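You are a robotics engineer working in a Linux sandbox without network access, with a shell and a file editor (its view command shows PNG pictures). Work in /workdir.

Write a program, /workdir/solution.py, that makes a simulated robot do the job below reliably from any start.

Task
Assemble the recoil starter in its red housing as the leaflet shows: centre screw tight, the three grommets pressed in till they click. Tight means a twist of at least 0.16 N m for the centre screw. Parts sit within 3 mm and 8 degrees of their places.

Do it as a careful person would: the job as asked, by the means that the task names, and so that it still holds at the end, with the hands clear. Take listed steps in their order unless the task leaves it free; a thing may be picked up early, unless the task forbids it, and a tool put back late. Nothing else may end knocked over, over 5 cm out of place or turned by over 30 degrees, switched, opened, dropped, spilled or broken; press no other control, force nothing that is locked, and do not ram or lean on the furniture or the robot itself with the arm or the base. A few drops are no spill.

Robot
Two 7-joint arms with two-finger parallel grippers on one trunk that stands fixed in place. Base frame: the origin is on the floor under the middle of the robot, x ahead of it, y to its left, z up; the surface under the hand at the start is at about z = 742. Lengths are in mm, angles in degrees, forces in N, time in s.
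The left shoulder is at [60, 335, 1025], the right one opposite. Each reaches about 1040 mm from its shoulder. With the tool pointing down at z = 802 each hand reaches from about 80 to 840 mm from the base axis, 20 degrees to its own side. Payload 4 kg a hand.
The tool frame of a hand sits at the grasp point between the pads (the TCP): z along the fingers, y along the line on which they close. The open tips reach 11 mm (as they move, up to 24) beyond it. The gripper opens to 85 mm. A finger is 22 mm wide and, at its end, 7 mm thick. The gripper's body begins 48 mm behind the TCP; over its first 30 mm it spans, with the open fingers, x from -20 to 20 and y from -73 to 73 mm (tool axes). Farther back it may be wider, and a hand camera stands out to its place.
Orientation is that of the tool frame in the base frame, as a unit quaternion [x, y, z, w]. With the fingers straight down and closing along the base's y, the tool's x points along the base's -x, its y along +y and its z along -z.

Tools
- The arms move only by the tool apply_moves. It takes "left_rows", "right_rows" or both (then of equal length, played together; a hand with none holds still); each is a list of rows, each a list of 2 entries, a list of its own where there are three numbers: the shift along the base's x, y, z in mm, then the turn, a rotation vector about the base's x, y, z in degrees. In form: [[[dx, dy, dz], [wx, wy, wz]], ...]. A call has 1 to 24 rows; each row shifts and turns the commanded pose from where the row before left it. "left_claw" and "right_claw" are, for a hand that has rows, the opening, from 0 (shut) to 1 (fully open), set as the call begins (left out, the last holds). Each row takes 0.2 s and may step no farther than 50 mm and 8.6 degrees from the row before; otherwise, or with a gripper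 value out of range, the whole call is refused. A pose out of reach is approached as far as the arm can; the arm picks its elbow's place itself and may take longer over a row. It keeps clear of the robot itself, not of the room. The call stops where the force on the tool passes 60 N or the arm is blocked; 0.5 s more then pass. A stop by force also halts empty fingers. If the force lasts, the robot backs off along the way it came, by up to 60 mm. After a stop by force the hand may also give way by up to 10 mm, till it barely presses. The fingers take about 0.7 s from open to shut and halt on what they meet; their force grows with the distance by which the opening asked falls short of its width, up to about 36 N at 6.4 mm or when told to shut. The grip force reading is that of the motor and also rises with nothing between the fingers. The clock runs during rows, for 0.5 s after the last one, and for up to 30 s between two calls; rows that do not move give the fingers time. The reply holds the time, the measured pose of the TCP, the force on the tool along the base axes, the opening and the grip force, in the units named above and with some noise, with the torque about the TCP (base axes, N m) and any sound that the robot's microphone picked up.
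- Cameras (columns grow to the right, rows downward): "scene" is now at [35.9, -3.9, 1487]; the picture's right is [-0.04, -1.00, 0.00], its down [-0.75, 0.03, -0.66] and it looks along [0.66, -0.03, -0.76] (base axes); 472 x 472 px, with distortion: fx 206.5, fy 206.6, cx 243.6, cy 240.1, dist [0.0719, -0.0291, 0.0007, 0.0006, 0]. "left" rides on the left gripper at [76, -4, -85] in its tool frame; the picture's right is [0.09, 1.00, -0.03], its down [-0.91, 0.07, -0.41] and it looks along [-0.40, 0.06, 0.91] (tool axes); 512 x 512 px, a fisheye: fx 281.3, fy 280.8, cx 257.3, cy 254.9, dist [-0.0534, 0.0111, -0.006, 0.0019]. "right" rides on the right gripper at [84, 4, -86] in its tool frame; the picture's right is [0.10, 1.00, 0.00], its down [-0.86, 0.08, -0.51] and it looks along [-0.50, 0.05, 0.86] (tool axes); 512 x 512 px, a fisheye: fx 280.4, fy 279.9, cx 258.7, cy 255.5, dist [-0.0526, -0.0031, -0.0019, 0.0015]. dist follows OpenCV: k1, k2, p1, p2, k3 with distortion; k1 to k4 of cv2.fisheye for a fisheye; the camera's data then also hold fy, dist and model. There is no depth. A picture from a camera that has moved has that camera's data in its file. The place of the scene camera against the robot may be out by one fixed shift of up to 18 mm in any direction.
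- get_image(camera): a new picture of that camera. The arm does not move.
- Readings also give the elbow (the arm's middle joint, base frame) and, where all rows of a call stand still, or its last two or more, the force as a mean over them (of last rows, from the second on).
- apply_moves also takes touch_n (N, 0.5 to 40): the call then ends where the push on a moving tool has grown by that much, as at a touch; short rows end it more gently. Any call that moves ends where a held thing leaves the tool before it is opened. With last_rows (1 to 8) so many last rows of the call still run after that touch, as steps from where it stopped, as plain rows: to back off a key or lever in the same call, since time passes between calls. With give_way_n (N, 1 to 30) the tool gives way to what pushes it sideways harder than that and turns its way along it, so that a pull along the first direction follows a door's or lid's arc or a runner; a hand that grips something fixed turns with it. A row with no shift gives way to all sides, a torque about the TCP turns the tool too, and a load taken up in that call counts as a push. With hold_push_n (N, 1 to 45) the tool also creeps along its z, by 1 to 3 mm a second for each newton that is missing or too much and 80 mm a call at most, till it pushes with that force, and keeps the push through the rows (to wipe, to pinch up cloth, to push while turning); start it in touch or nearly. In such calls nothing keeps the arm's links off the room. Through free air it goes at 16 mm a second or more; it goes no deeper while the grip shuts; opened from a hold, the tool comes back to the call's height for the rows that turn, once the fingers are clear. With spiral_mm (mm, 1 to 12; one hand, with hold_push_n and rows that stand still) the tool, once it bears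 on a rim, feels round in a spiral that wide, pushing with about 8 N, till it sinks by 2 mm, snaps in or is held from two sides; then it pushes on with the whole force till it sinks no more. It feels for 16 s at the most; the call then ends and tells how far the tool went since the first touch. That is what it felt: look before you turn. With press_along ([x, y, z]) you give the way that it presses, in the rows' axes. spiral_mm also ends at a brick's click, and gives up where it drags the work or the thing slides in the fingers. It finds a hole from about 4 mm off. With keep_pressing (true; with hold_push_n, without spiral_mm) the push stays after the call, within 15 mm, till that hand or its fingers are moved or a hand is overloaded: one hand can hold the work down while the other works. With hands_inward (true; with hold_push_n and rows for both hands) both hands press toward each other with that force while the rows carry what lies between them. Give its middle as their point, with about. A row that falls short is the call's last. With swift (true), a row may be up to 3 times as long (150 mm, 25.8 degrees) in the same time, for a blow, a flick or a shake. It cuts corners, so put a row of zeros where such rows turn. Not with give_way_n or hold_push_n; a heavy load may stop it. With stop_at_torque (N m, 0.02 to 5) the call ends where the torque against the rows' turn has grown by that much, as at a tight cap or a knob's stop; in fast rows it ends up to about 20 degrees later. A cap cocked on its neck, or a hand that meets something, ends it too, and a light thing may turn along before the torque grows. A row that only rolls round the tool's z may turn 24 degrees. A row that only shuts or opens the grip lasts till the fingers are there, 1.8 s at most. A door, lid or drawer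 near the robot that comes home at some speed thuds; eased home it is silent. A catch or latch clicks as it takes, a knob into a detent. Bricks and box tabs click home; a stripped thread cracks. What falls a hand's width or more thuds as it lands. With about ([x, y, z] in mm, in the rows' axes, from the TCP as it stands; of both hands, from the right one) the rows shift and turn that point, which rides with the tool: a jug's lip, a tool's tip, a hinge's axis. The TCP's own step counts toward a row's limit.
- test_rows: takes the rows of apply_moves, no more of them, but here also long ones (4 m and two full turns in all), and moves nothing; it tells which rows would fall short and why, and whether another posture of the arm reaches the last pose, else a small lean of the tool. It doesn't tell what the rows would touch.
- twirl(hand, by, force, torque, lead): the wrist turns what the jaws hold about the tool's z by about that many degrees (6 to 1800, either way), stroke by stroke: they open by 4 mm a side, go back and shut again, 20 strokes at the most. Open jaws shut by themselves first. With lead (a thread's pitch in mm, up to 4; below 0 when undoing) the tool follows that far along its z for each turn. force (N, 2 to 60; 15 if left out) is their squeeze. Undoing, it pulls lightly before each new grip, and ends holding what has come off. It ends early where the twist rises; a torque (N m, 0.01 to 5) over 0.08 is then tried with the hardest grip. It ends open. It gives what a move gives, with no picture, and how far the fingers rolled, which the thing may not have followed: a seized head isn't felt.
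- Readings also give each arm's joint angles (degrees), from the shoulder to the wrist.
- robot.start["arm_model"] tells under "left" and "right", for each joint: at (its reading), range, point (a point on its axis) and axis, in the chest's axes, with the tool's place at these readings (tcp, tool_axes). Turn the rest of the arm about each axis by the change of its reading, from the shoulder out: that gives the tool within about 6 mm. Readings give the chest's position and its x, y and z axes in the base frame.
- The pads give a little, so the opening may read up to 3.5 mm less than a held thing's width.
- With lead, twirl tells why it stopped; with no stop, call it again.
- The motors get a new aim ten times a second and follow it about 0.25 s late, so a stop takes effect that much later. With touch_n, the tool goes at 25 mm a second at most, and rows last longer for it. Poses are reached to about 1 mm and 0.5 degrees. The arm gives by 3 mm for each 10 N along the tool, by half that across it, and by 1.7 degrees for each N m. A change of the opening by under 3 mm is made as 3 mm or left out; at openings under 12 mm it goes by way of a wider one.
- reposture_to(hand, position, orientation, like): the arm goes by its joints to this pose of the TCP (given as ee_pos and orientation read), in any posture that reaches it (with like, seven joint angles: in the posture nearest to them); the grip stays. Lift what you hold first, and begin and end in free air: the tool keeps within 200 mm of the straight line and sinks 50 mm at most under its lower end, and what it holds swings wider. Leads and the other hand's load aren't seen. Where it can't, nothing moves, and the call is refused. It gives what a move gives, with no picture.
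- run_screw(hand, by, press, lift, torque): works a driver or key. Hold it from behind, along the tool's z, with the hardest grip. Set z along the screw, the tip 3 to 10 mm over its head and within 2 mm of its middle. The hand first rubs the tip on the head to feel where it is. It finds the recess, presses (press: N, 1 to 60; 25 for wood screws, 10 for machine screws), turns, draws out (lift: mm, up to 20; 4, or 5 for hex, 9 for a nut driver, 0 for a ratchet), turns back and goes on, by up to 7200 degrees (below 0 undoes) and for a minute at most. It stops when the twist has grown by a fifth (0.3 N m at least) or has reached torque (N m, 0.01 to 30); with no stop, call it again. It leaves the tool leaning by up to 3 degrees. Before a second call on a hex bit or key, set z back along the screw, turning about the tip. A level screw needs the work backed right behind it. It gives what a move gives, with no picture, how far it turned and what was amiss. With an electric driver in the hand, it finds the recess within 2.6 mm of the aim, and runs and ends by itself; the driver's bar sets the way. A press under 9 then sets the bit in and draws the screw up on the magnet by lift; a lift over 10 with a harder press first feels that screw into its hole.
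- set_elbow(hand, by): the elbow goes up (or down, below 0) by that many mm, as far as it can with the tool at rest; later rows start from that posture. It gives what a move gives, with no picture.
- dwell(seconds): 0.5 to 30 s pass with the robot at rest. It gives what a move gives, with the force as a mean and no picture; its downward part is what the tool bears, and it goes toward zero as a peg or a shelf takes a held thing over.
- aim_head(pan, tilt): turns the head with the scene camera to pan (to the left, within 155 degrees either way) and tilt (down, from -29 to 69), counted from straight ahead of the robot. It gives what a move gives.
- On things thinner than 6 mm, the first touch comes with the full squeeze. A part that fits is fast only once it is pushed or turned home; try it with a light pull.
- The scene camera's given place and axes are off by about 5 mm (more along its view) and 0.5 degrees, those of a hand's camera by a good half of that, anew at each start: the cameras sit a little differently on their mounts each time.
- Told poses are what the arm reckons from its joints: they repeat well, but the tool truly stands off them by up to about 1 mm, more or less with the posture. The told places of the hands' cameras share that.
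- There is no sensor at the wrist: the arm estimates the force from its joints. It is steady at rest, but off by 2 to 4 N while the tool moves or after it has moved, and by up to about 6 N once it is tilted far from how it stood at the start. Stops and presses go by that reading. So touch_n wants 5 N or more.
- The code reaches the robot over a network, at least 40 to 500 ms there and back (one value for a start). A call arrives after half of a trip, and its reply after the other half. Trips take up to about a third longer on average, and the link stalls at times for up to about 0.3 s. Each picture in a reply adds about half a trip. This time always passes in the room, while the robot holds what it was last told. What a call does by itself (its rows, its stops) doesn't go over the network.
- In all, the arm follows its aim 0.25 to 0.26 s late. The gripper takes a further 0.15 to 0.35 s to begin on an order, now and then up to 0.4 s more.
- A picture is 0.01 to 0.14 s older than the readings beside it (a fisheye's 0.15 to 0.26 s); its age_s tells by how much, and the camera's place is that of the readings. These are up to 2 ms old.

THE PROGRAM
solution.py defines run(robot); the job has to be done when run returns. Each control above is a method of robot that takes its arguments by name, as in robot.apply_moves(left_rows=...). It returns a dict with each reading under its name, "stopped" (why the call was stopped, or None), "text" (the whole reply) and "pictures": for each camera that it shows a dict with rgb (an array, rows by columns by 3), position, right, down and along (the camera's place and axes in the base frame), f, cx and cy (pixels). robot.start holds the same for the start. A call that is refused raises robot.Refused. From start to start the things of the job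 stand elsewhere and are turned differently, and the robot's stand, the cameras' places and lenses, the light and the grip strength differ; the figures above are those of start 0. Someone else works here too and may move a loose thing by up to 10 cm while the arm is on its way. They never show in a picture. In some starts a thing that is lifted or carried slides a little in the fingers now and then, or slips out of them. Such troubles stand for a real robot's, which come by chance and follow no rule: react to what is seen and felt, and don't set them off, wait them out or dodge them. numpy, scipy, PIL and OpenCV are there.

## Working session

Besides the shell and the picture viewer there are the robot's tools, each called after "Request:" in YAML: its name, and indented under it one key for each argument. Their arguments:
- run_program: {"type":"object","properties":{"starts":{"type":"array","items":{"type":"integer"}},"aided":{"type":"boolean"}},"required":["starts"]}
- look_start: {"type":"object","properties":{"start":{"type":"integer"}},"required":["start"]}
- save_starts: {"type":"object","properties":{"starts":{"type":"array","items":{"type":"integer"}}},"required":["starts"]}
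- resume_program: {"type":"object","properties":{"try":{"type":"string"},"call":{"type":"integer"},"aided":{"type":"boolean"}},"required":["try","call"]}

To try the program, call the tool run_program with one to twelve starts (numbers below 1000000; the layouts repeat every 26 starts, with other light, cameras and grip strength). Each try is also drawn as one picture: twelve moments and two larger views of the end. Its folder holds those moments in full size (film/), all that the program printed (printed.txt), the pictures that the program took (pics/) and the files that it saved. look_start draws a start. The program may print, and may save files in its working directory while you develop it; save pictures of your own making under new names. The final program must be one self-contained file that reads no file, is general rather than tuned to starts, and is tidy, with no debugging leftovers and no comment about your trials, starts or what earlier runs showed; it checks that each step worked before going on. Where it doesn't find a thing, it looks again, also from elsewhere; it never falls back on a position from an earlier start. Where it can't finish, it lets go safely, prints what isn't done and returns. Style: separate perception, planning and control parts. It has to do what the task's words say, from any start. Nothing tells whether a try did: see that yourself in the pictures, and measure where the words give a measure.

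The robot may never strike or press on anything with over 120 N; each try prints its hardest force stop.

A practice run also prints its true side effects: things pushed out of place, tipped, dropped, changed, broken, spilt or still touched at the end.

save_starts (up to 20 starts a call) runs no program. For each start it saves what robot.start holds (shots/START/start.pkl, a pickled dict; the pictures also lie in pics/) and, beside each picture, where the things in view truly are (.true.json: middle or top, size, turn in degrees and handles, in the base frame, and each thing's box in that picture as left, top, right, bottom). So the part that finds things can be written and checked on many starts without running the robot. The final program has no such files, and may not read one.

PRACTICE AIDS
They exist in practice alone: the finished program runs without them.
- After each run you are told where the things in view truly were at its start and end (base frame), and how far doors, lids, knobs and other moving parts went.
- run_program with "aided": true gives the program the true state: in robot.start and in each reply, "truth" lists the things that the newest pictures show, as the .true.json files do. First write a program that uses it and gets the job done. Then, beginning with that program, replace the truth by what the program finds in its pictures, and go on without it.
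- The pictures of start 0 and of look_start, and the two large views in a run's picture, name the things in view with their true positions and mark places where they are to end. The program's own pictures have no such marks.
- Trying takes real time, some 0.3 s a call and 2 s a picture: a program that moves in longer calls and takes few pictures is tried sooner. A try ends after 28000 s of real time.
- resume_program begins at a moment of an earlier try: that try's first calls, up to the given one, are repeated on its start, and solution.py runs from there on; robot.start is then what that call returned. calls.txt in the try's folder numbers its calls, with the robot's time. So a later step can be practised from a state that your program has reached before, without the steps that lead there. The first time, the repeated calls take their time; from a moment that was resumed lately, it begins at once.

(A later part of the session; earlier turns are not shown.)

```bash
cd /workdir && cat src/50_task.py
```

```text
# =============================================================================
# Control: the job
# =============================================================================

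ATTEMPTS = 7
SURVEY = (((550, 300), (650, 200), (570, 80)), ((570, 0), (670, -100), (570, -180)))
PECKS = ((0, 0), (0, 0), (1.1, 0), (-1.1, 0), (0, 0.9), (0, -0.9), (2.1, 0), (-2.1, 0))
SURVEY_SHIFTS = ((0, 0), (-60, -40), (40, 50))


class Job:
    def __init__(self, robot):
        self.arms = [Arm(robot, "left"), Arm(robot, "right")]
        self.arm = None
        self.scene = Scene()
        self.last_seen = None
        self.grasp = None
        self.driver_home = None
        self.failures = 0

    # ---- Looking ----

    @property
    def clear_height(self):
        return self.scene.floor + (240 if self.arm and self.arm.load and self.arm.load.shape is DRIVER else 82)

    def park(self, arm):
        arm.travel(pose((420, 380 * arm.reach.sense, 1000), attitude(0)), self.clear_height + 40, FULL_OPENING)

    def use(self, arm):
        if arm is not self.arm:
            self.park(next(other for other in self.arms if other is not arm))
            self.arm = arm
        return arm

    def use_nearest(self, point):
        if self.arm is None or not self.arm.load and point[1] * self.arm.reach.sense < -90:
            self.use(self.arms[int(point[1] < 0)])
        return self.arm

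    def look_down(self, point, height, opening=FULL_OPENING):
        """A view with the camera about over the point and the hand this high above the bench."""
        arm = self.arm
        target = pose((min(point[0] + 50, 730), point[1], self.scene.floor + height), attitude(0))
        arm.travel(raised(target, self.clear_height), self.clear_height + 20, None if arm.load else opening)
        return arm.look()

    def look_round(self, point, height, count=2):
        """Views of the point from its left, its right and its front."""
        self.use_nearest(point)
        offsets = height * np.array([(0.1, 0.36, 0), (0.1, -0.36, 0), (-0.43, 0, 0)])
        return [self.look_down(point + offset, height) for offset in offsets[:count]]

    def study(self, near, opening=None):
        """Two close views of the spot under a pose, ending at that pose."""
        arm, high = self.arm, raised(near, self.clear_height)
        arm.travel(second_viewpoint(arm.reach, high), self.clear_height, opening)
        first = arm.look()
        arm.travel(near, self.clear_height)
        return [first, arm.look()]

    def survey(self):
        """Finds the housing, the tray and the things that lie as they were laid out."""
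        scene, views, shift = self.scene, [], SURVEY_SHIFTS[self.failures % len(SURVEY_SHIFTS)]
        for arm, spots in zip(self.arms, SURVEY):
            self.use(arm)
            views += [self.look_down(np.add(spot, shift), 173, opening) for spot, opening in zip(spots, (55, 70, 85))]
            arm.calibrate(views[-3:])
        if not (scene.find_housing(views) and scene.find_tray(views[3:])):
            scene.housing = None
            raise Trouble("the housing and the tray were not found")
        for shape in (PULLEY, CASSETTE, PLATE):
            scene.find_laid_out(views[:3], shape, scene.housing.position + 180 * Y, 330)
        close = [self.look_down(scene.tray.point(along * Y), 115) for along in (-60, 0, 60)]
        for shape in (*[GROMMET] * 3, PAWL, PAWL, SHIM, SPRING, SCREW):
            scene.find_laid_out(close, shape, scene.tray.position, 130)
        scene.find_driver(views[1:5], scene.housing.position, 280)
        scene.record, scene.surveyed = views + close, list(scene.loose)

    def search(self, shape, spot, pitch):
        """Looks for a thing round one spot.  Tells whether it is there."""
        scene = self.scene
        views = self.look_round(spot + 12 * self.failures * bearing(110 * self.failures), 0.77 * pitch, 3)
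        if shape is DRIVER:
            return scene.find_driver(views, spot, 280)
        return any(scene.confirm(self.look_round(stray.middle, 0.65 * pitch, 3), stray)
                   for stray in scene.strays(views, shape, spot, 0.85 * pitch))

    def find(self, shape):
        """The loose things of this shape.  If one is missing, looks for it, outward from where it was last seen."""
        scene, large = self.scene, shape in (DRIVER, PULLEY, CASSETTE, PLATE)
        needed = max(1, [step.shape for step in (STACK + MOUNTS)[len(scene.seated):]].count(shape))
        if len(scene.parts(shape)) < needed:
            start = (scene.housing if large else scene.tray).position if self.last_seen is None else self.last_seen
            pitch = 210 if large else 150
            spots = [start + pitch * np.array([x, y, 0]) for x, y in product((0, -0.8, 0.8), (0, -1, 1))]
            spots = sorted((spot for spot in spots if 380 < spot[0] < 880), key=lambda spot: norm(spot - start))
            for spot in spots[:1] if scene.parts(shape) else spots:
                if self.search(shape, spot, pitch):
                    break
        if not scene.parts(shape):
            raise Trouble(f"the {shape.name} was not found")
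        return scene.parts(shape)

    def follow_part(self, views, part):
        self.last_seen = part.middle
        seen = self.scene.follow_part(views, part)
        if seen is None:
            self.scene.doubted.append(part)
            raise Trouble(f"the {part.shape.name} is no longer where it was")
        return seen

    def follow_housing(self, views):
        """Tells whether the views show the housing about where it was.  If not, finds it anew."""
        scene = self.scene
        if scene.follow_housing(views):
            return True
        for shift in (0 * X, -80 * X, 90 * Y, -90 * Y):
            if scene.find_housing(self.look_round(scene.housing.position + shift, 190)):
                return False
        raise Trouble("the housing was not found")

    # ---- Fitting the parts ----

    def pick(self, step, detour_cost):
        def plan(arm, part):
            return plan_fitting(arm.reach, self.scene, part, step, detour_cost)

        options = [(arm, part, plan(arm, part)) for part in self.find(step.shape) for arm in self.arms]
        arm, part, grasp = min(options, key=lambda o: o[2].cost - o[0].reach.sense * o[1].position[1] / 100)
        if grasp.pick is not None:
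            self.use(arm)
            part = self.follow_part(self.study(shifted(grasp.pick, 25 * Z), grasp.opening + 25), part)
            grasp = plan(arm, part)
        if grasp.pick is None:
            self.scene.loose.remove(part)
            self.scene.doubted.append(part)
            raise Trouble(f"the {step.shape.name} cannot be gripped as it lies")
        print('  grasp', arm.side, round(grasp.cost, 1), *[np.round(np.hstack(arm.reach.split(t))[[0, 1, 3]]) for t in (grasp.pick, grasp.place)], part.local(transform(grasp.pick, Z * tip_reach(grasp.width))), round(grasp.opening - grasp.width), grasp.detour)  #D
        self.grip(part, grasp)

    def grip(self, part, grasp):
        """From just over the part: shuts the fingers on it and lifts it."""
        arm, self.grasp = self.arm, grasp
        pick, hover = arm.reach.leaned(grasp.pick), 24 if part.shape is DRIVER else 14
        self.scene.loose.remove(part)
        self.scene.doubted.append(part)
        arm.travel(shifted(pick, (hover + 7) * Z), self.scene.floor + 45, grasp.opening)
        arm.settle(shifted(pick, hover * Z), 0.5)
        touched = arm.lower(pick[2, 3] - (5 if grasp.bears else 0))
        print('  down', touched, tips(arm.tool) - tips(pick))  #D
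        if touched and arm.tool[2, 3] > pick[2, 3] + 2.5:
            raise Trouble(f"the fingers met something over the {part.shape.name}")
        if grasp.bears:
            arm.press(9)
        arm.wait(6, 0)
        view = arm.look()
        print('  width', round(arm.width - grasp.width, 1))  #D
        if not -3.5 < arm.width - grasp.width < 2.5:
            raise Trouble(f"the fingers missed the {part.shape.name}")
        self.scene.doubted.clear()
        arm.load = part.carried(inv(view.tool)).moved(-Y * transform(inv(view.tool), tips(pick))[1])
        self.check_load([view])
        arm.lift_off(20)

    def check_load(self, views):
        """Updates the held thing's pose in the fingers by the last of the views."""
        arm, view = self.arm, views[-1]
        if arm.width < max(self.grasp.width - 6, 2):
            raise Dropped(f"the {arm.load.shape.name} slipped out of the fingers")
        view.held = []
        load = in_fingers(view, arm.load.carried(view.tool)).carried(inv(view.tool))
        print('  load', load.position - arm.load.position, turn_vector(load.frame @ inv(arm.load.frame)), round(load.support, 2), arm.width)  #D
        arm.load = load
        for view in views:
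            view.held = [load.carried(view.tool)]

    def insert(self, step):
        arm, scene, lead = self.arm, self.scene, step.lead * self.scene.housing.scale

        def placing():
            return placing_pose(arm.reach, arm.load, scene.seat(step), self.grasp.place, lead)

        for count, peck in enumerate(PECKS):
            views = self.study(shifted(placing(), (lead + 10) * Z))
            self.check_load(views)
            if not self.follow_housing(views):
                continue
            if step.base is PULLEY:
                scene.follow_pulley(views)
            place = placing()
            aside = turn(Z * arm.reach.split(place)[1]) @ (*peck, 0)
            miss = arm.settle(shifted(place, aside + (lead + 3) * Z), 0.3)
            touched = arm.lower(place[2, 3] - 1.5, step=1.5)
            print('  insert', miss, touched, tips(arm.tool) - tips(place), round(arm.push), 'call', len(arm.robot.log) - 1)  #D
            if arm.tool[2, 3] - place[2, 3] < self.grasp.slack + 1.2 + 0.25 * count:
                return
            arm.lift_off(10)
        raise Trouble(f"the {step.shape.name} does not go in")

    def straighten_pulley(self):
        """Turns the pulley back by the held pawl, if fitting the pawl has turned it."""
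        arm, scene = self.arm, self.scene
        arm.lift_off(0.8)
        for _ in range(2):
            yaw = scene.follow_pulley([arm.look()])
            if abs(yaw) < 2.5:
                break
            arm.move(turned(arm.aim, -yaw * Z, scene.housing.position), step=1, rest=2)

    def in_place(self, step):
        """Tells whether views from above show the part of this step in its seat."""
        views = self.look_round(self.scene.seat(step).position, 110)
        return self.follow_housing(views) and self.scene.sits(views, step)

    def inspect(self, step):
        """Backs away from the part of this step, and tells whether it is seen in its seat."""
        arm = self.arm
        arm.rise(30, rest=2)
        views = [arm.look()]
        arm.travel(second_viewpoint(arm.reach, raised(arm.aim, self.clear_height)), self.clear_height, FULL_OPENING)
        views.append(arm.look())
        return self.follow_housing(views) and self.scene.sits(views, step) or self.in_place(step)

    def fit_part(self, step):
        seat = self.scene.seat(step).position
        if self.last_seen is None or norm((self.last_seen - seat)[:2]) > 15 or not self.in_place(step):
            self.bring(step)
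        self.scene.enter(step)

    def bring(self, step):
        for detour_cost in (35, 45, 55, 70, 100, np.inf):
            self.pick(step, detour_cost)
            if not self.grasp.detour:
                break
            self.put_down(self.grasp.place, self.clear_height)
        for arm in self.arms:
            arm.sounds.clear()
        self.insert(step)
        if step.base is PULLEY:
            self.straighten_pulley()
        self.arm.release(self.grasp.opening)
        self.last_seen = self.scene.seat(step).position
        if not self.inspect(step):
            raise Trouble(f"the {step.shape.name} does not sit in its place")

    # ---- The screw ----

    def housing_turn(self):
        """How far the housing has turned clockwise since it was last seen."""
        before = self.scene.housing.yaw
        if not self.scene.follow_housing([self.arm.look()]):
            raise Trouble("the housing has moved")
        return wrap(before - self.scene.housing.yaw, 120)

    def run_down(self):
        """Runs the screw down with the fingers, stroke by stroke, till it takes the housing along."""
        scene = self.scene

        def on_flange(arm, height):
            point = scene.housing.point(FLANGE_HOME * Z) + height * Z
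            yaw = azimuth(point - arm.reach.shoulder) + (195 if arm.side == "left" else 5)
            return arm.reach.leaned(pose(point + 24 * Z, attitude(yaw)))

        arm = self.use(min(self.arms, key=lambda arm: (round(angle_between(-Z, on_flange(arm, 7)[:3, 2])), arm is not self.arm)))
        heights, opening = [8.0], 10 * scene.housing.scale + HEAD_PLAY
        for _ in range(22):
            arm.travel(on_flange(arm, heights[-1] + 12), 0 if len(heights) > 1 else self.clear_height, opening)
            if not self.follow_housing([arm.look()]):
                raise Trouble("the housing has moved")
            arm.settle(on_flange(arm, heights[-1] + 6), 0.8)
            home = on_flange(arm, 0)[2, 3]
            if not arm.lower(home - 4, step=1.5):
                raise Trouble("the fingers do not meet the screw")
            heights.append(arm.tool[2, 3] - home)
            spot = arm.press(9)
            arm.wait(5, 0)
            print('  stroke', round(heights[-1], 1), arm.width, round(arm.push))  #D
            seated = len(heights) > 6 and max(heights[-5:]) < 1.5 and heights[-5] - heights[-1] < 0.6
            for angle in () if arm.width < 7 else [100] * 2 if heights[-1] > 1.8 else [33] * 6:
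                arm.bear(9, spot, angle)
                if angle < 60 and self.housing_turn() > 4:
                    seated = True
                    break
            arm.release(opening)
            arm.lift_off(10)
            if seated:
                return
        raise Trouble("the screw does not run down")

    def take_driver(self, driver, slant, most_roll):
        arm = self.use(self.arms[0])
        pick = driver_grip(arm.reach, driver, slant, most_roll)
        if pick is not None:
            above = shifted(pick, 45 * Z)
            arm.travel(shifted(above, (-80, 0, 40)), self.clear_height + 20, DRIVER_OPENING)
            views = [arm.look()]
            arm.travel(above, self.clear_height)
            driver = self.follow_part([*views, arm.look()], driver)
            pick = driver_grip(arm.reach, driver, slant, most_roll + 4)
        if pick is None:
            raise Trouble("the screwdriver is out of reach")
        print('  driver grip', *arm.reach.split(pick), round(arm.reach.spare(pick)), round(driver.scale, 3))  #D
        self.grip(driver, Grasp(0, pick, pick, 32.5 * driver.scale, DRIVER_OPENING))
        self.driver_home = self.driver_home or driver

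    def shift_driver(self, driver, target):
        """Takes the screwdriver from above, where the arm reaches farthest, and lays it at the target."""
        self.take_driver(driver, 82, 28)
        spin = wrap(azimuth(target.axis) - azimuth(driver.axis))
        self.put_down(shifted(turned(self.grasp.pick, spin * Z, driver.middle), target.middle - driver.middle),
                      0 if driver.apart(target) < 45 and abs(spin) < 30 else self.scene.floor + 90)

    def find_driver(self):
        """Looks for the screwdriver afresh, beginning where it was last seen."""
        for driver in self.scene.parts(DRIVER):
            self.scene.loose.remove(driver)
            self.last_seen = driver.middle
        return self.find(DRIVER)[0]

    def fetch_driver(self):
        driver = self.find_driver()
        handy = handy_place(self.arms[0].reach, driver, self.scene.bodies(driver))
        if handy is None:
            raise Trouble("there is no room to take up the screwdriver")
        if handy.apart(driver) > 0.1:
            print('  shift driver', handy.middle - driver.middle, round(angle_between(handy.axis, driver.axis)))  #D
            self.shift_driver(driver, handy)
            driver = self.find_driver()
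        self.take_driver(driver, DRIVER_SLANT, 16)

    def set_tip(self, peck):
        """Stands the screwdriver in the screw's recess, at the beginning of a stroke.  Gives the stroke's length."""
        arm, scene, views = self.arm, self.scene, []
        head = scene.housing.point((FLANGE_HOME + 4) * Z)
        first, last = driving_sweep(arm.reach, arm.load, head)
        for yaw in (first - 70, first):
            arm.travel(driving_pose(arm.load, head + 25 * Z, yaw), 0 if views or arm.held.tilt < 15 else self.clear_height)
            views.append(arm.look())
        self.check_load(views)
        if not self.follow_housing(views):
            return 0
        head = scene.housing.point((FLANGE_HOME + 4) * Z)
        arm.settle(driving_pose(arm.load, head + turn(Z * first) @ (*peck, 4), first), 0.4)
        touched = arm.lower(arm.tool[2, 3] - 14, step=1.5)
        print('  tip', touched, arm.point - head, round(first), round(last), 'call', len(arm.robot.log) - 1)  #D
        return first - last if touched else 0

    def tighten(self):
        """Turns the screw with the screwdriver till the housing, pressed on the bench, turns along."""
        self.fetch_driver()
        arm = self.arm
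        for peck in PECKS[:6]:
            sweep = self.set_tip(np.multiply(peck, 2))
            if not sweep:
                continue
            spot, following = arm.press(20), 0
            for _ in range(int(sweep / 8)):
                if arm.wrist_play < 10 or following == 2:
                    break
                arm.bear(20, spot, 8)
                following = following + 1 if self.housing_turn() > 4 else 0
                print('  drive', arm.point - spot, arm.force.round())  #D
            arm.lift_off(25)
            if following == 2:
                return
        raise Trouble("the screw does not come tight")

    def return_driver(self):
        """Lays the screwdriver down, and sees to it that it lies about as it did at first."""
        if self.arm.load:
            self.put_down(self.grasp.pick, self.clear_height)
        for _ in range(3):
            driver, home = self.find_driver(), self.driver_home
            print('  driver off', driver.middle - home.middle, angle_between(driver.axis, home.axis))  #D
            if norm(driver.middle - home.middle) < 32 and angle_between(driver.axis, home.axis) < 22:
                return
            self.shift_driver(driver, home)
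        raise Trouble("the screwdriver does not stay in its place")

    # ---- The grommets ----

    def press_grommet(self, step):
        """Presses a grommet home with shut fingers, while the other hand keeps the housing from tipping."""
        scene = self.scene
        presser, holder = self.arms[::1 if scene.seat(step).position[1] > scene.housing.position[1] else -1]

        def poses():
            return pressing_poses(presser.reach, holder.reach, scene.housing, scene.seat(step))

        def clicked():
            return any(arm.heard("snap", "click") for arm in self.arms)

        if clicked():
            return
        self.use(presser)
        if not self.follow_housing([self.look_down(scene.housing.position + side * Y, 120) for side in (40, -40)]):
            raise Trouble("the housing has moved")
        try:
            for arm, tool in zip((presser, holder), poses()):
                arm.travel(shifted(tool, 14 * Z), self.clear_height, 0)
                arm.settle(shifted(tool, 7 * Z), 1.0)
                print('  over', arm.side, np.round(np.hstack(arm.reach.split(tool))), arm.point - tips(tool))  #D
            for arm, push in ((holder, 16), (presser, 10)):
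                if not arm.lower(arm.tool[2, 3] - 12):
                    raise Trouble("the housing has moved")
                spot = arm.press(push)
            for _ in range(14):
                print('  press', presser.point - tips(poses()[0]), presser.force.round(), presser.reply[holder.side + '_contact_force'], extra(presser.reply))  #D
                if clicked() or presser.push > 48:
                    break
                presser.bear(52, spot)
        finally:
            for arm in (presser, holder):
                arm.lift_off(25)
            self.park(holder)
        if not clicked():
            raise Trouble("the grommet has not clicked")

    # ---- Putting it together ----

    def put_down(self, tool, height):
        """Lays the held thing down with the tool at this pose."""
        arm = self.arm
        arm.travel(shifted(tool, 12 * Z), height)
        arm.lower(tool[2, 3] - 1)
        self.last_seen = arm.held.middle
        arm.release(self.grasp.opening)
        arm.rise(45)

    def recover(self):
        """Empties the hand safely and lifts it clear."""
        arm = self.arm
        try:
            if arm.load and arm.width > 3:
                arm.wait()
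                if arm.width > 3:
                    self.put_down(self.grasp.pick, self.clear_height)
        except Trouble as trouble:
            print(f"While putting down: {trouble}.")
        if arm.load:
            self.last_seen = arm.held.middle
        arm.release(arm.width + 7)
        arm.lift_off(30)

    def attempt(self, name, action, *arguments):
        """Tries an action till it works.  Tells whether it did."""
        self.last_seen = None
        for self.failures in range(ATTEMPTS):
            print('==', name, len(self.arms[0].robot.log) - 1)  #D
            try:
                action(*arguments)
                return True
            except Trouble as trouble:
                print(f"Trying to {name}: {trouble}.")
                self.recover()
        return False

    def run(self):
        tasks = [("find the parts", self.survey),
                 *((f"fit the {step.shape.name}", self.fit_part, step) for step in STACK),
                 ("run the screw down", self.run_down),
                 ("tighten the screw", self.tighten),
                 ("put the screwdriver back", self.return_driver)]
        for number, step in enumerate(MOUNTS, 1):
            tasks += [(f"fit grommet {number}", self.fit_part, step), (f"press grommet {number} in", self.press_grommet, step)]
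        while tasks and self.attempt(*tasks[0]):
            tasks.pop(0)
        final_views(self)  #D
        for arm in self.arms:
            self.park(arm)
        print("Not done: " + ", ".join(task[0] for task in tasks) + "." if tasks else "The starter is assembled.")


def run(robot):
    Job(robot).run()
```

```bash
cd /workdir && cat src/30_planning.py
```

```text
# =============================================================================
# Planning: what an arm reaches, and how the fingers keep clear of things
# =============================================================================

DOWN = np.diag([-1.0, 1.0, -1.0])
LINE_OF_SIGHT = np.array([-0.6, 0.0, 0.8])
MOST_LEAN = 63.0
MOST_COST = 150.0
BENCH_FRONT = 450.0
DRIVER_SLANT = 38.0
DRIVER_OPENING = 44.0
HEAD_PLAY = 3.4
RIB_TOP = np.array([-29.5, 5.3, 18.0])


def attitude(yaw, pitch=0.0):
    """A tool's rotation: fingers down, pitched away from the camera's side, and yawed."""
    return turn(Z * yaw) @ turn(-Y * pitch) @ DOWN


def tips(tool):
    return transform(tool, 24 * Z)


def raised(tool, height):
    """The pose, lifted if need be till the fingertips are at this height."""
    return shifted(tool, Z * max(0, height - tips(tool)[2]))


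def points_down(tool):
    return -tool[2, 2] > np.cos(np.radians(MOST_LEAN))


def separation(a, b):
    """Distance between two poses, with a degree counted as a millimetre."""
    return np.hypot(norm((a - b)[:3, 3]), norm(turn_vector(a @ inv(b))))


class Reach:
    """How far one arm stretches and how far its wrist rolls."""

    def __init__(self, start, side):
        model = start["arm_model"][side]
        joints = np.array(model["point"])
        self.shoulder = joints[1] + start["chest position"]
        self.span = norm(joints[3] - joints[1]) + norm(joints[5] - joints[3]) - 14
        self.hand_length = norm(model["tcp"] - joints[5])
        self.sense = 1 if side == "left" else -1

    def spare(self, tool):
        """How much farther the wrist could go from the shoulder."""
        return self.span - norm(transform(tool, -Z * self.hand_length) - self.shoulder)

    def split(self, tool):
        """The tool's lean, and its yaw counted without passing the wrist's stop."""
        lean = swing(-Z, tool[:3, 2])
        yaw = azimuth(turn(-lean) @ -tool[:3, 0])
        middle = azimuth(tool[:3, 3] - self.shoulder) + self.sense * 145
        return lean, middle + wrap(yaw - middle)

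    def roll(self, tool):
        """How far the wrist is rolled from where the camera faces the shoulder."""
        return self.sense * (self.split(tool)[1] - azimuth(tool[:3, 3] - self.shoulder))

    def leaned(self, tool, pivot=None):
        """The pose itself, or leaned toward the shoulder by as little as brings it within reach."""
        pivot = tips(tool) if pivot is None else pivot
        axis = unit(np.cross(pivot - self.shoulder, Z))
        for _ in range(200):
            if self.spare(tool) >= 0:
                break
            tool = turned(tool, 0.25 * axis, pivot)
        return tool

    def effort(self, tool):
        """How awkward a pose is for the arm."""
        roll = self.roll(tool)
        if not -10 < roll < 305:
            return np.inf
        camera_ahead, spare = max(0, tool[0, 0]), self.spare(tool)
        return ((max(0, -spare, spare - 400) / 9) ** 2 + (angle_between(-Z, tool[:3, 2]) / 14) ** 2
                + ((roll - 40) / 170) ** 2 + camera_ahead * max(0, tool[0, 3] - 620) / 30)

    def path(self, a, b, step):
        (lean_a, yaw_a), (lean_b, yaw_b) = self.split(a), self.split(b)
        shift = (b - a)[:3, 3]
        count = int(max(norm(shift) / step, (abs(yaw_b - yaw_a) + norm(lean_b - lean_a)) / 8.4)) + 1
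        return [pose(a[:3, 3] + t * shift, turn(lean_a + t * (lean_b - lean_a)) @ attitude(yaw_a + t * (yaw_b - yaw_a)))
                for t in np.arange(1, count + 1) / count]


@dataclass(frozen=True, eq=False)
class Pinch:
    """A way to hold a part.

    The pads touch on either side of the centre, and their tips reach depth mm beyond it.  They may
    let go from slack mm above the part's seat.  With bears, the tips press down while they shut.
    With a roll of 90 degrees they close along the axis of a part that lies on its side.
    """
    centre: np.ndarray
    width: float
    depth: float
    yaw: float = 0.0
    cost: float = 0.0
    slack: float = 0.0
    roll: float = 0.0
    offsets: tuple = (0, 4, -4, 7, -7)
    pitches: tuple = tuple(sorted(np.arange(-150, 151, 7.5), key=abs))
    plays: tuple = (9, 5)
    bears: bool = False

    def grips(self, part):
        """Yields the tool's pose in the part's frame, the play of the open jaws, and a cost."""
        for pitch, offset, play in product(self.pitches, self.offsets, self.plays):
            rotation = turn(Y * self.roll) @ attitude(self.yaw, pitch)
            if abs(angle_between(-Z, rotation[:, 2]) - part.tilt) < MOST_LEAN:
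                grip = (pose(self.centre * part.scale, rotation)
                        @ pose((offset, 0, self.depth * part.scale - tip_reach(self.width * part.scale))))
                yield grip, play, self.cost + ((offset - self.offsets[0]) / 6) ** 2 + (self.plays[0] - play) / 2


WIDE_OFFSETS = (0, 4, -4, 7, -7, 9, -9)
PINCHES = {
    CASSETTE: [Pinch(8 * Z, 58, 2.7, yaw, abs(yaw - 90) / 40) for yaw in (90, 70, 110, 45, 135, 270)],
    SHIM: [*(Pinch(0.8 * Z, 30, depth, cost=cost, slack=12, offsets=WIDE_OFFSETS)
             for depth, cost in ((3.8, 0), (2.8, 2), (1.8, 12))),
           *(Pinch(11.8 * Y + 0.8 * Z, 6.45, -1, cost=5, offsets=(-12 * side,), pitches=(45 * side,), plays=(7,),
                   bears=True) for side in (1, -1))],
    PULLEY: [Pinch(15 * Z, 56, 3, yaw) for yaw in (0, 30, 60, 85, 140, 180, 240)],
    PAWL: [Pinch(10 * Y + 3.75 * Z, 7, 2.2, 90, slack=3.5, offsets=(-7, -8.5)),
           Pinch(10 * Y + 3.75 * Z, 7, 2.2, 270, cost=10, slack=3.5, offsets=(7, 8.5)),
           *(Pinch(1.24 * X + 6.43 * Y + 3.75 * Z, 23.6, 2, yaw, cost=30) for yaw in (-11, 169)),
           *(Pinch(6.4 * Y + 3.75 * Z, 23.4, 1.5, yaw, cost=32) for yaw in (-5, 175, 5, 185)),
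           *(Pinch(4 * Y + 3.75 * Z, 7.5, 1.5, 90, roll=roll) for roll in (90, -90))],
    SPRING: [Pinch(4 * Z, 21.4, 2, slack=1), Pinch(4 * Z, 8, 0, 90, roll=90)],
    PLATE: [Pinch(4.5 * Z, 54, 2.5)],
    SCREW: [Pinch(11.6 * Z, 17, 4, slack=1), Pinch(11.6 * Z, 17, 2.5, cost=2, slack=1, offsets=WIDE_OFFSETS),
            Pinch(12.9 * Z, 10, 0, cost=12, slack=1, offsets=(0,), pitches=(0,), plays=(HEAD_PLAY,), bears=True)],
    GROMMET: [Pinch(12 * Z, 13, 2.5, slack=2), Pinch(12 * Z, 13, 1, cost=3, slack=2),
              Pinch(8 * Z, 16, 3, 90, roll=90)],
}


@dataclass(frozen=True, eq=False)
class Grasp:
    """A planned hold: the tool's poses for picking and for placing, and the jaws' widths."""
    cost: float
    pick: np.ndarray = None
    place: np.ndarray = None
    width: float = 0.0
    opening: float = 0.0
    slack: float = 0.0
    bears: bool = False
    detour: bool = False


def hand_points(width, opening):
    """Points of the hand, in the tool frame, that are the first to meet something."""
    centres, halves = np.concatenate([hand_boxes(width), hand_boxes(opening), WRIST_BOXES], 1)
    corners = (centres + halves * CORNERS[:, None]).reshape(-1, 3)
    corners = np.concatenate([corners, corners[corners[:, 2] > 5] - 6 * Z])
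    return np.concatenate([corners, corners * (1, -1, 1)])


class Surroundings:
    """The things round a part that the hand has to keep clear of."""

    def __init__(self, part, others, floor):
        self.part, self.floor = part, floor
        self.others = [other for other in others if other.shape.distance(other.local(part.middle)) < 120]
        cloud = np.concatenate([np.zeros((0, 3)), *(other.cloud for other in self.others)])
        self.cloud = cloud[(norm(cloud - part.middle, axis=1) < 55) | (np.arange(len(cloud)) % 5 == 0)]
        self.frames = [part.spun(spin).frame for spin in ((0,) if part.shape.period else range(0, 360, 10))]

    def gaps(self, tool, grip, width, opening):
        """Yields the gaps that are left round the hand while its jaws move between the two widths."""
        corners = transform(tool, hand_points(width, opening))
        yield corners[:, 2].min() - self.floor
        own = transform(inv(grip), self.part.shape.edges[:, 0] * self.part.scale)
        points = np.concatenate([transform(inv(tool), self.cloud), own[abs(own[:, 1]) > width / 2 + 0.3]])
        points[:, 1] = abs(points[:, 1])
        centres, halves = np.concatenate([hand_boxes(width), hand_boxes(opening), WRIST_BOXES], 1)
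        beyond = abs(points[:, None] - centres) - halves
        yield (norm(np.maximum(beyond, 0), axis=2) + np.minimum(beyond.max(2), 0)).min(initial=np.inf)
        yield from (other.shape.distance(other.local(corners)).min() for other in self.others)

    def tools(self, pinch, grip):
        """The tool poses that have the part in this grip, each with a cost of its own."""
        return [(frame @ grip, 0) for frame in self.frames]

    def best_tool(self, reach, pinch, grip, play, limit):
        """The cheapest tool pose that has the part in this grip, with its cost."""
        width, best = pinch.width * self.part.scale, None
        options = [(reach.effort(tool) + cost, tool) for tool, cost in self.tools(pinch, grip) if points_down(tool)]
        for effort, tool in sorted(options, key=lambda option: option[0]):
            if effort >= limit:
                break
            cost = effort
            for gap in self.gaps(tool, grip, width, width + play):
                cost = max(cost, effort + 12 * np.exp(-gap / 0.7) - 150 * min(gap, 0))
                if cost >= limit:
                    break
            else:
                limit, best = cost, tool
        return (np.inf if best is None else limit), best


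class Seat(Surroundings):
    """The surroundings of a part where it is to be fitted.  A hand that leans far sees them badly."""

    def tools(self, pinch, grip):
        cost = 2.5 * max(0, angle_between(-Z, grip[:3, 2]) - 25)
        return [(shifted(frame @ grip, pinch.slack * Z), cost) for frame in self.frames]


class FreeSpot(Surroundings):
    """Room on the bench where a part can be set down: upright, from upside down on its side, or else anyhow."""

    def __init__(self, part, others, floor):
        def merit(spot):
            gap = min(other.shape.distance(other.local(spot + 5 * Z)) for other in others)
            return min(gap, part.shape.radius + 50) - 0.1 * norm(spot - part.middle) - 0.3 * max(0, spot[0] - 540)

        centre = others[0].position
        spots = [centre + radius * bearing(angle) for radius in (110, 140, 170) for angle in range(75, 286, 15)]
        spot = max((spot for spot in spots if spot[0] > BENCH_FRONT), key=merit)
        super().__init__(part.moved(spot - part.middle), others, floor)

    def tools(self, pinch, grip):
        part, width = self.part, pinch.width * self.part.scale
        held, hand = part.at(inv(grip)), hand_points(width, width + pinch.plays[0])
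        top_heavy = part.shape in (SCREW, GROMMET)
        leans = (82, -82, 105, -105) if part.tilt > 120 else (0,) if top_heavy else (0, 25, -25)
        turns = [(turn(lean * bearing(pinch.yaw + 90)) @ grip[:3, :3], (abs(lean) - leans[0]) / 2) for lean in leans]
        for rotation, cost in (*turns, (DOWN, 70)):
            if points_down(rotation):
                under_part, under_hand = -(held.cloud @ rotation[2]).min(), -(hand @ rotation[2]).min()
                height = max(under_part + 0.5, under_hand + 2.5)
                fall = (height - under_part) * (4 if top_heavy and part.tilt <= 120 else 0.6)
                for yaw in range(0, 360, 30):
                    axes = turn(Z * yaw) @ rotation
                    origin = (part.middle - axes @ held.middle) * (1, 1, 0) + (self.floor + height) * Z
                    yield pose(origin, axes), cost + fall


def plan_grasp(reach, source, target):
    """The cheapest grasp that takes the part from one of the surroundings to the other."""
    part, best = source.part, Grasp(MOST_COST)
    for pinch in PINCHES[part.shape]:
        width = pinch.width * part.scale
        for grip, play, cost in pinch.grips(part):
            tools = []
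            for surroundings in (source, target):
                if cost < best.cost:
                    extra, tool = surroundings.best_tool(reach, pinch, grip, play, best.cost - cost)
                    cost += extra
                    tools.append(tool)
            if cost < best.cost:
                best = Grasp(cost, *tools, width, width + play, pinch.slack, pinch.bears)
    return Grasp(np.inf) if best.pick is None else best


def plan_fitting(reach, scene, part, step, detour_cost):
    """The grasp that takes the part to its seat or, where that is too awkward, to a free spot first."""
    others = scene.bodies(part)
    source = Surroundings(part, others, scene.floor)
    direct = plan_grasp(reach, source, Seat(scene.seat(step), others, scene.floor))
    if direct.cost < detour_cost:
        return direct
    if part.shape is SHIM:
        spot = Surroundings(part.at(pose(scene.tray.point(RIB_TOP))), others, scene.floor)
    else:
        spot = FreeSpot(part, others, scene.floor)
    aside = plan_grasp(reach, source, spot)
    return min(direct, replace(aside, cost=aside.cost + detour_cost, detour=True), key=lambda grasp: grasp.cost)


def second_viewpoint(reach, near):
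    """A reachable pose from which the camera sees the spot under the near pose from another side."""
    ahead = unit(-near[:3, 0] * (1, 1, 0))
    side = np.cross(Z, ahead)
    options = [shifted(near, a * ahead + b * side) for a, b in ((70, 0), (50, 40), (50, -40), (0, 60), (0, -60))]
    sight = near[:3, :3] @ LINE_OF_SIGHT
    return max(options, key=lambda tool: (min(0, reach.spare(tool)), min(45, norm(np.cross((tool - near)[:3, 3], sight)))))


def placing_pose(reach, load, seat, planned, lead):
    """The tool pose, near the planned one, that has the held part in line with its seat."""
    spins = np.arange(0, 360, load.shape.period or 1)
    tool = min((seat.spun(spin).frame @ inv(load.frame) for spin in spins), key=lambda t: separation(t, planned))
    return shifted(reach.leaned(shifted(tool, lead * Z), seat.position + lead * Z), -lead * Z)


def driver_grip(reach, driver, slant, most_roll):
    """The tool pose that takes a lying screwdriver by its handle, at a slant to its axis, or None.

    The hand is rolled toward the shoulder, away from what stands behind, by as little as brings it within reach.
    """
    along = unit(driver.axis * (1, 1, 0))
    handle = driver.point(160 * Z)
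    upright = pose(handle, turn(swing(along, driver.axis)) @ attitude(azimuth(along), slant - 90))
    sense = np.sign(np.cross(along, Z) @ (reach.shoulder - handle))
    corners = CORNERS * (8, DRIVER_OPENING / 2 + 6, 0) + Z * tip_reach(DRIVER_OPENING)
    for roll in range(8, most_roll + 1, 2):
        tool = turned(upright, driver.axis * sense * roll, handle)
        depth = transform(tool, corners)[:, 2].min() - (handle[2] - 13 * driver.scale)
        tool = tool @ pose(Z * depth / -tool[2, 2])
        if reach.spare(tool) > 0 and reach.effort(tool) < np.inf:
            return tool
    return None


def handy_place(reach, driver, others):
    """The nearest pose on the bench, no farther back, in which the screwdriver can be taken for work."""
    def rear(body):
        return body.cloud[:, 0].max()

    moves = product(range(0, 121, 8), (0, -40, 40), range(-180, 180, 5))
    for pull, aside, spin in sorted(moves, key=lambda m: max(np.hypot(m[0], m[1]) / 50, abs(m[2]) / 30)):
        moved = driver.at(turned(driver.frame, spin * Z, driver.middle)).moved((-pull, aside, 0))
        spine = moved.point(np.outer(np.arange(0, 201, 10), Z))
        gaps = np.min([other.shape.distance(other.local(spine)) for other in others], 0)
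        if (rear(moved) <= max(rear(driver), 740) and gaps.min() > 4 and gaps[13:].min() > 36
                and driver_grip(reach, moved, DRIVER_SLANT, 12) is not None):
            return moved
    return None


def driving_pose(load, point, yaw):
    """The tool pose that stands the held screwdriver upright with its tip at the point."""
    rotation = attitude(yaw, DRIVER_SLANT)
    rotation = turn(swing(rotation @ load.axis, Z)) @ rotation
    return pose(point - rotation @ load.position, rotation)


def driving_sweep(reach, load, point):
    """The first and the last yaw of a clockwise stroke with the screwdriver."""
    last = azimuth(point - reach.shoulder) - 22
    return max(yaw for yaw in last + np.arange(0, 131, 5) if reach.spare(driving_pose(load, point, yaw)) > 3), last


def pressing_poses(presser, holder, housing, grommet):
    """Tool poses, well apart, for shut fingers on a grommet and for the other hand's on the housing's rim."""
    def options(reach, points, leans):
        for point, lean, roll in product(points, leans, (0, 45, 90)):
            yaw = azimuth(point - reach.shoulder) + reach.sense * roll
            tool = reach.leaned(pose(point, turn(-X * reach.sense * lean) @ attitude(yaw)) @ pose(-24 * Z))
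            yield tool, transform(tool, HAND_BALLS[:, :3]), reach.effort(tool)

    def cost(pair):
        (_, a, effort_a), (_, b, effort_b) = pair
        gap = (norm(a[:, None] - b, axis=2) - HAND_BALLS[:, 3:] - HAND_BALLS[:, 3]).min()
        return 3 * effort_a + effort_b + 40 * np.exp(-gap / 15)

    ear = azimuth(housing.local(grommet.position))
    rim = housing.point(53.5 * bearing(ear + np.array([92, 150, 180, 210, 268])) + 28 * Z)
    best = min(product(options(presser, [grommet.point(16 * Z)], (0, 5)), options(holder, rim, (0, 10, 20))), key=cost)
    return best[0][0], best[1][0]


@dataclass(frozen=True, eq=False)
class Step:
    """A step of the leaflet: the part goes to a place on its base, and begins to engage lead mm above it."""
    shape: Shape
    base: Shape
    place: np.ndarray
    lead: float
    yaw: float = 0.0


# The screw is first stood in the post; it is home when the top of its flange is at this height.
FLANGE_HOME = 46.5
STACK = [Step(CASSETTE, HOUSING, 4 * Z, 40),
         Step(SHIM, HOUSING, 15 * Z, 29),
         Step(PULLEY, HOUSING, 16.6 * Z, 27.4),
         Step(PAWL, PULLEY, 19 * Z + PIN * X, 7),
         Step(PAWL, PULLEY, 19 * Z - PIN * X, 7, yaw=180),
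         Step(SPRING, HOUSING, 35.6 * Z, 8.4),
         Step(PLATE, HOUSING, 44 * Z, 2),
         Step(SCREW, HOUSING, 41.2 * Z, 4.8)]
MOUNTS = [Step(GROMMET, HOUSING, ear + 21.2 * Z, 6.8) for ear in EARS]
```

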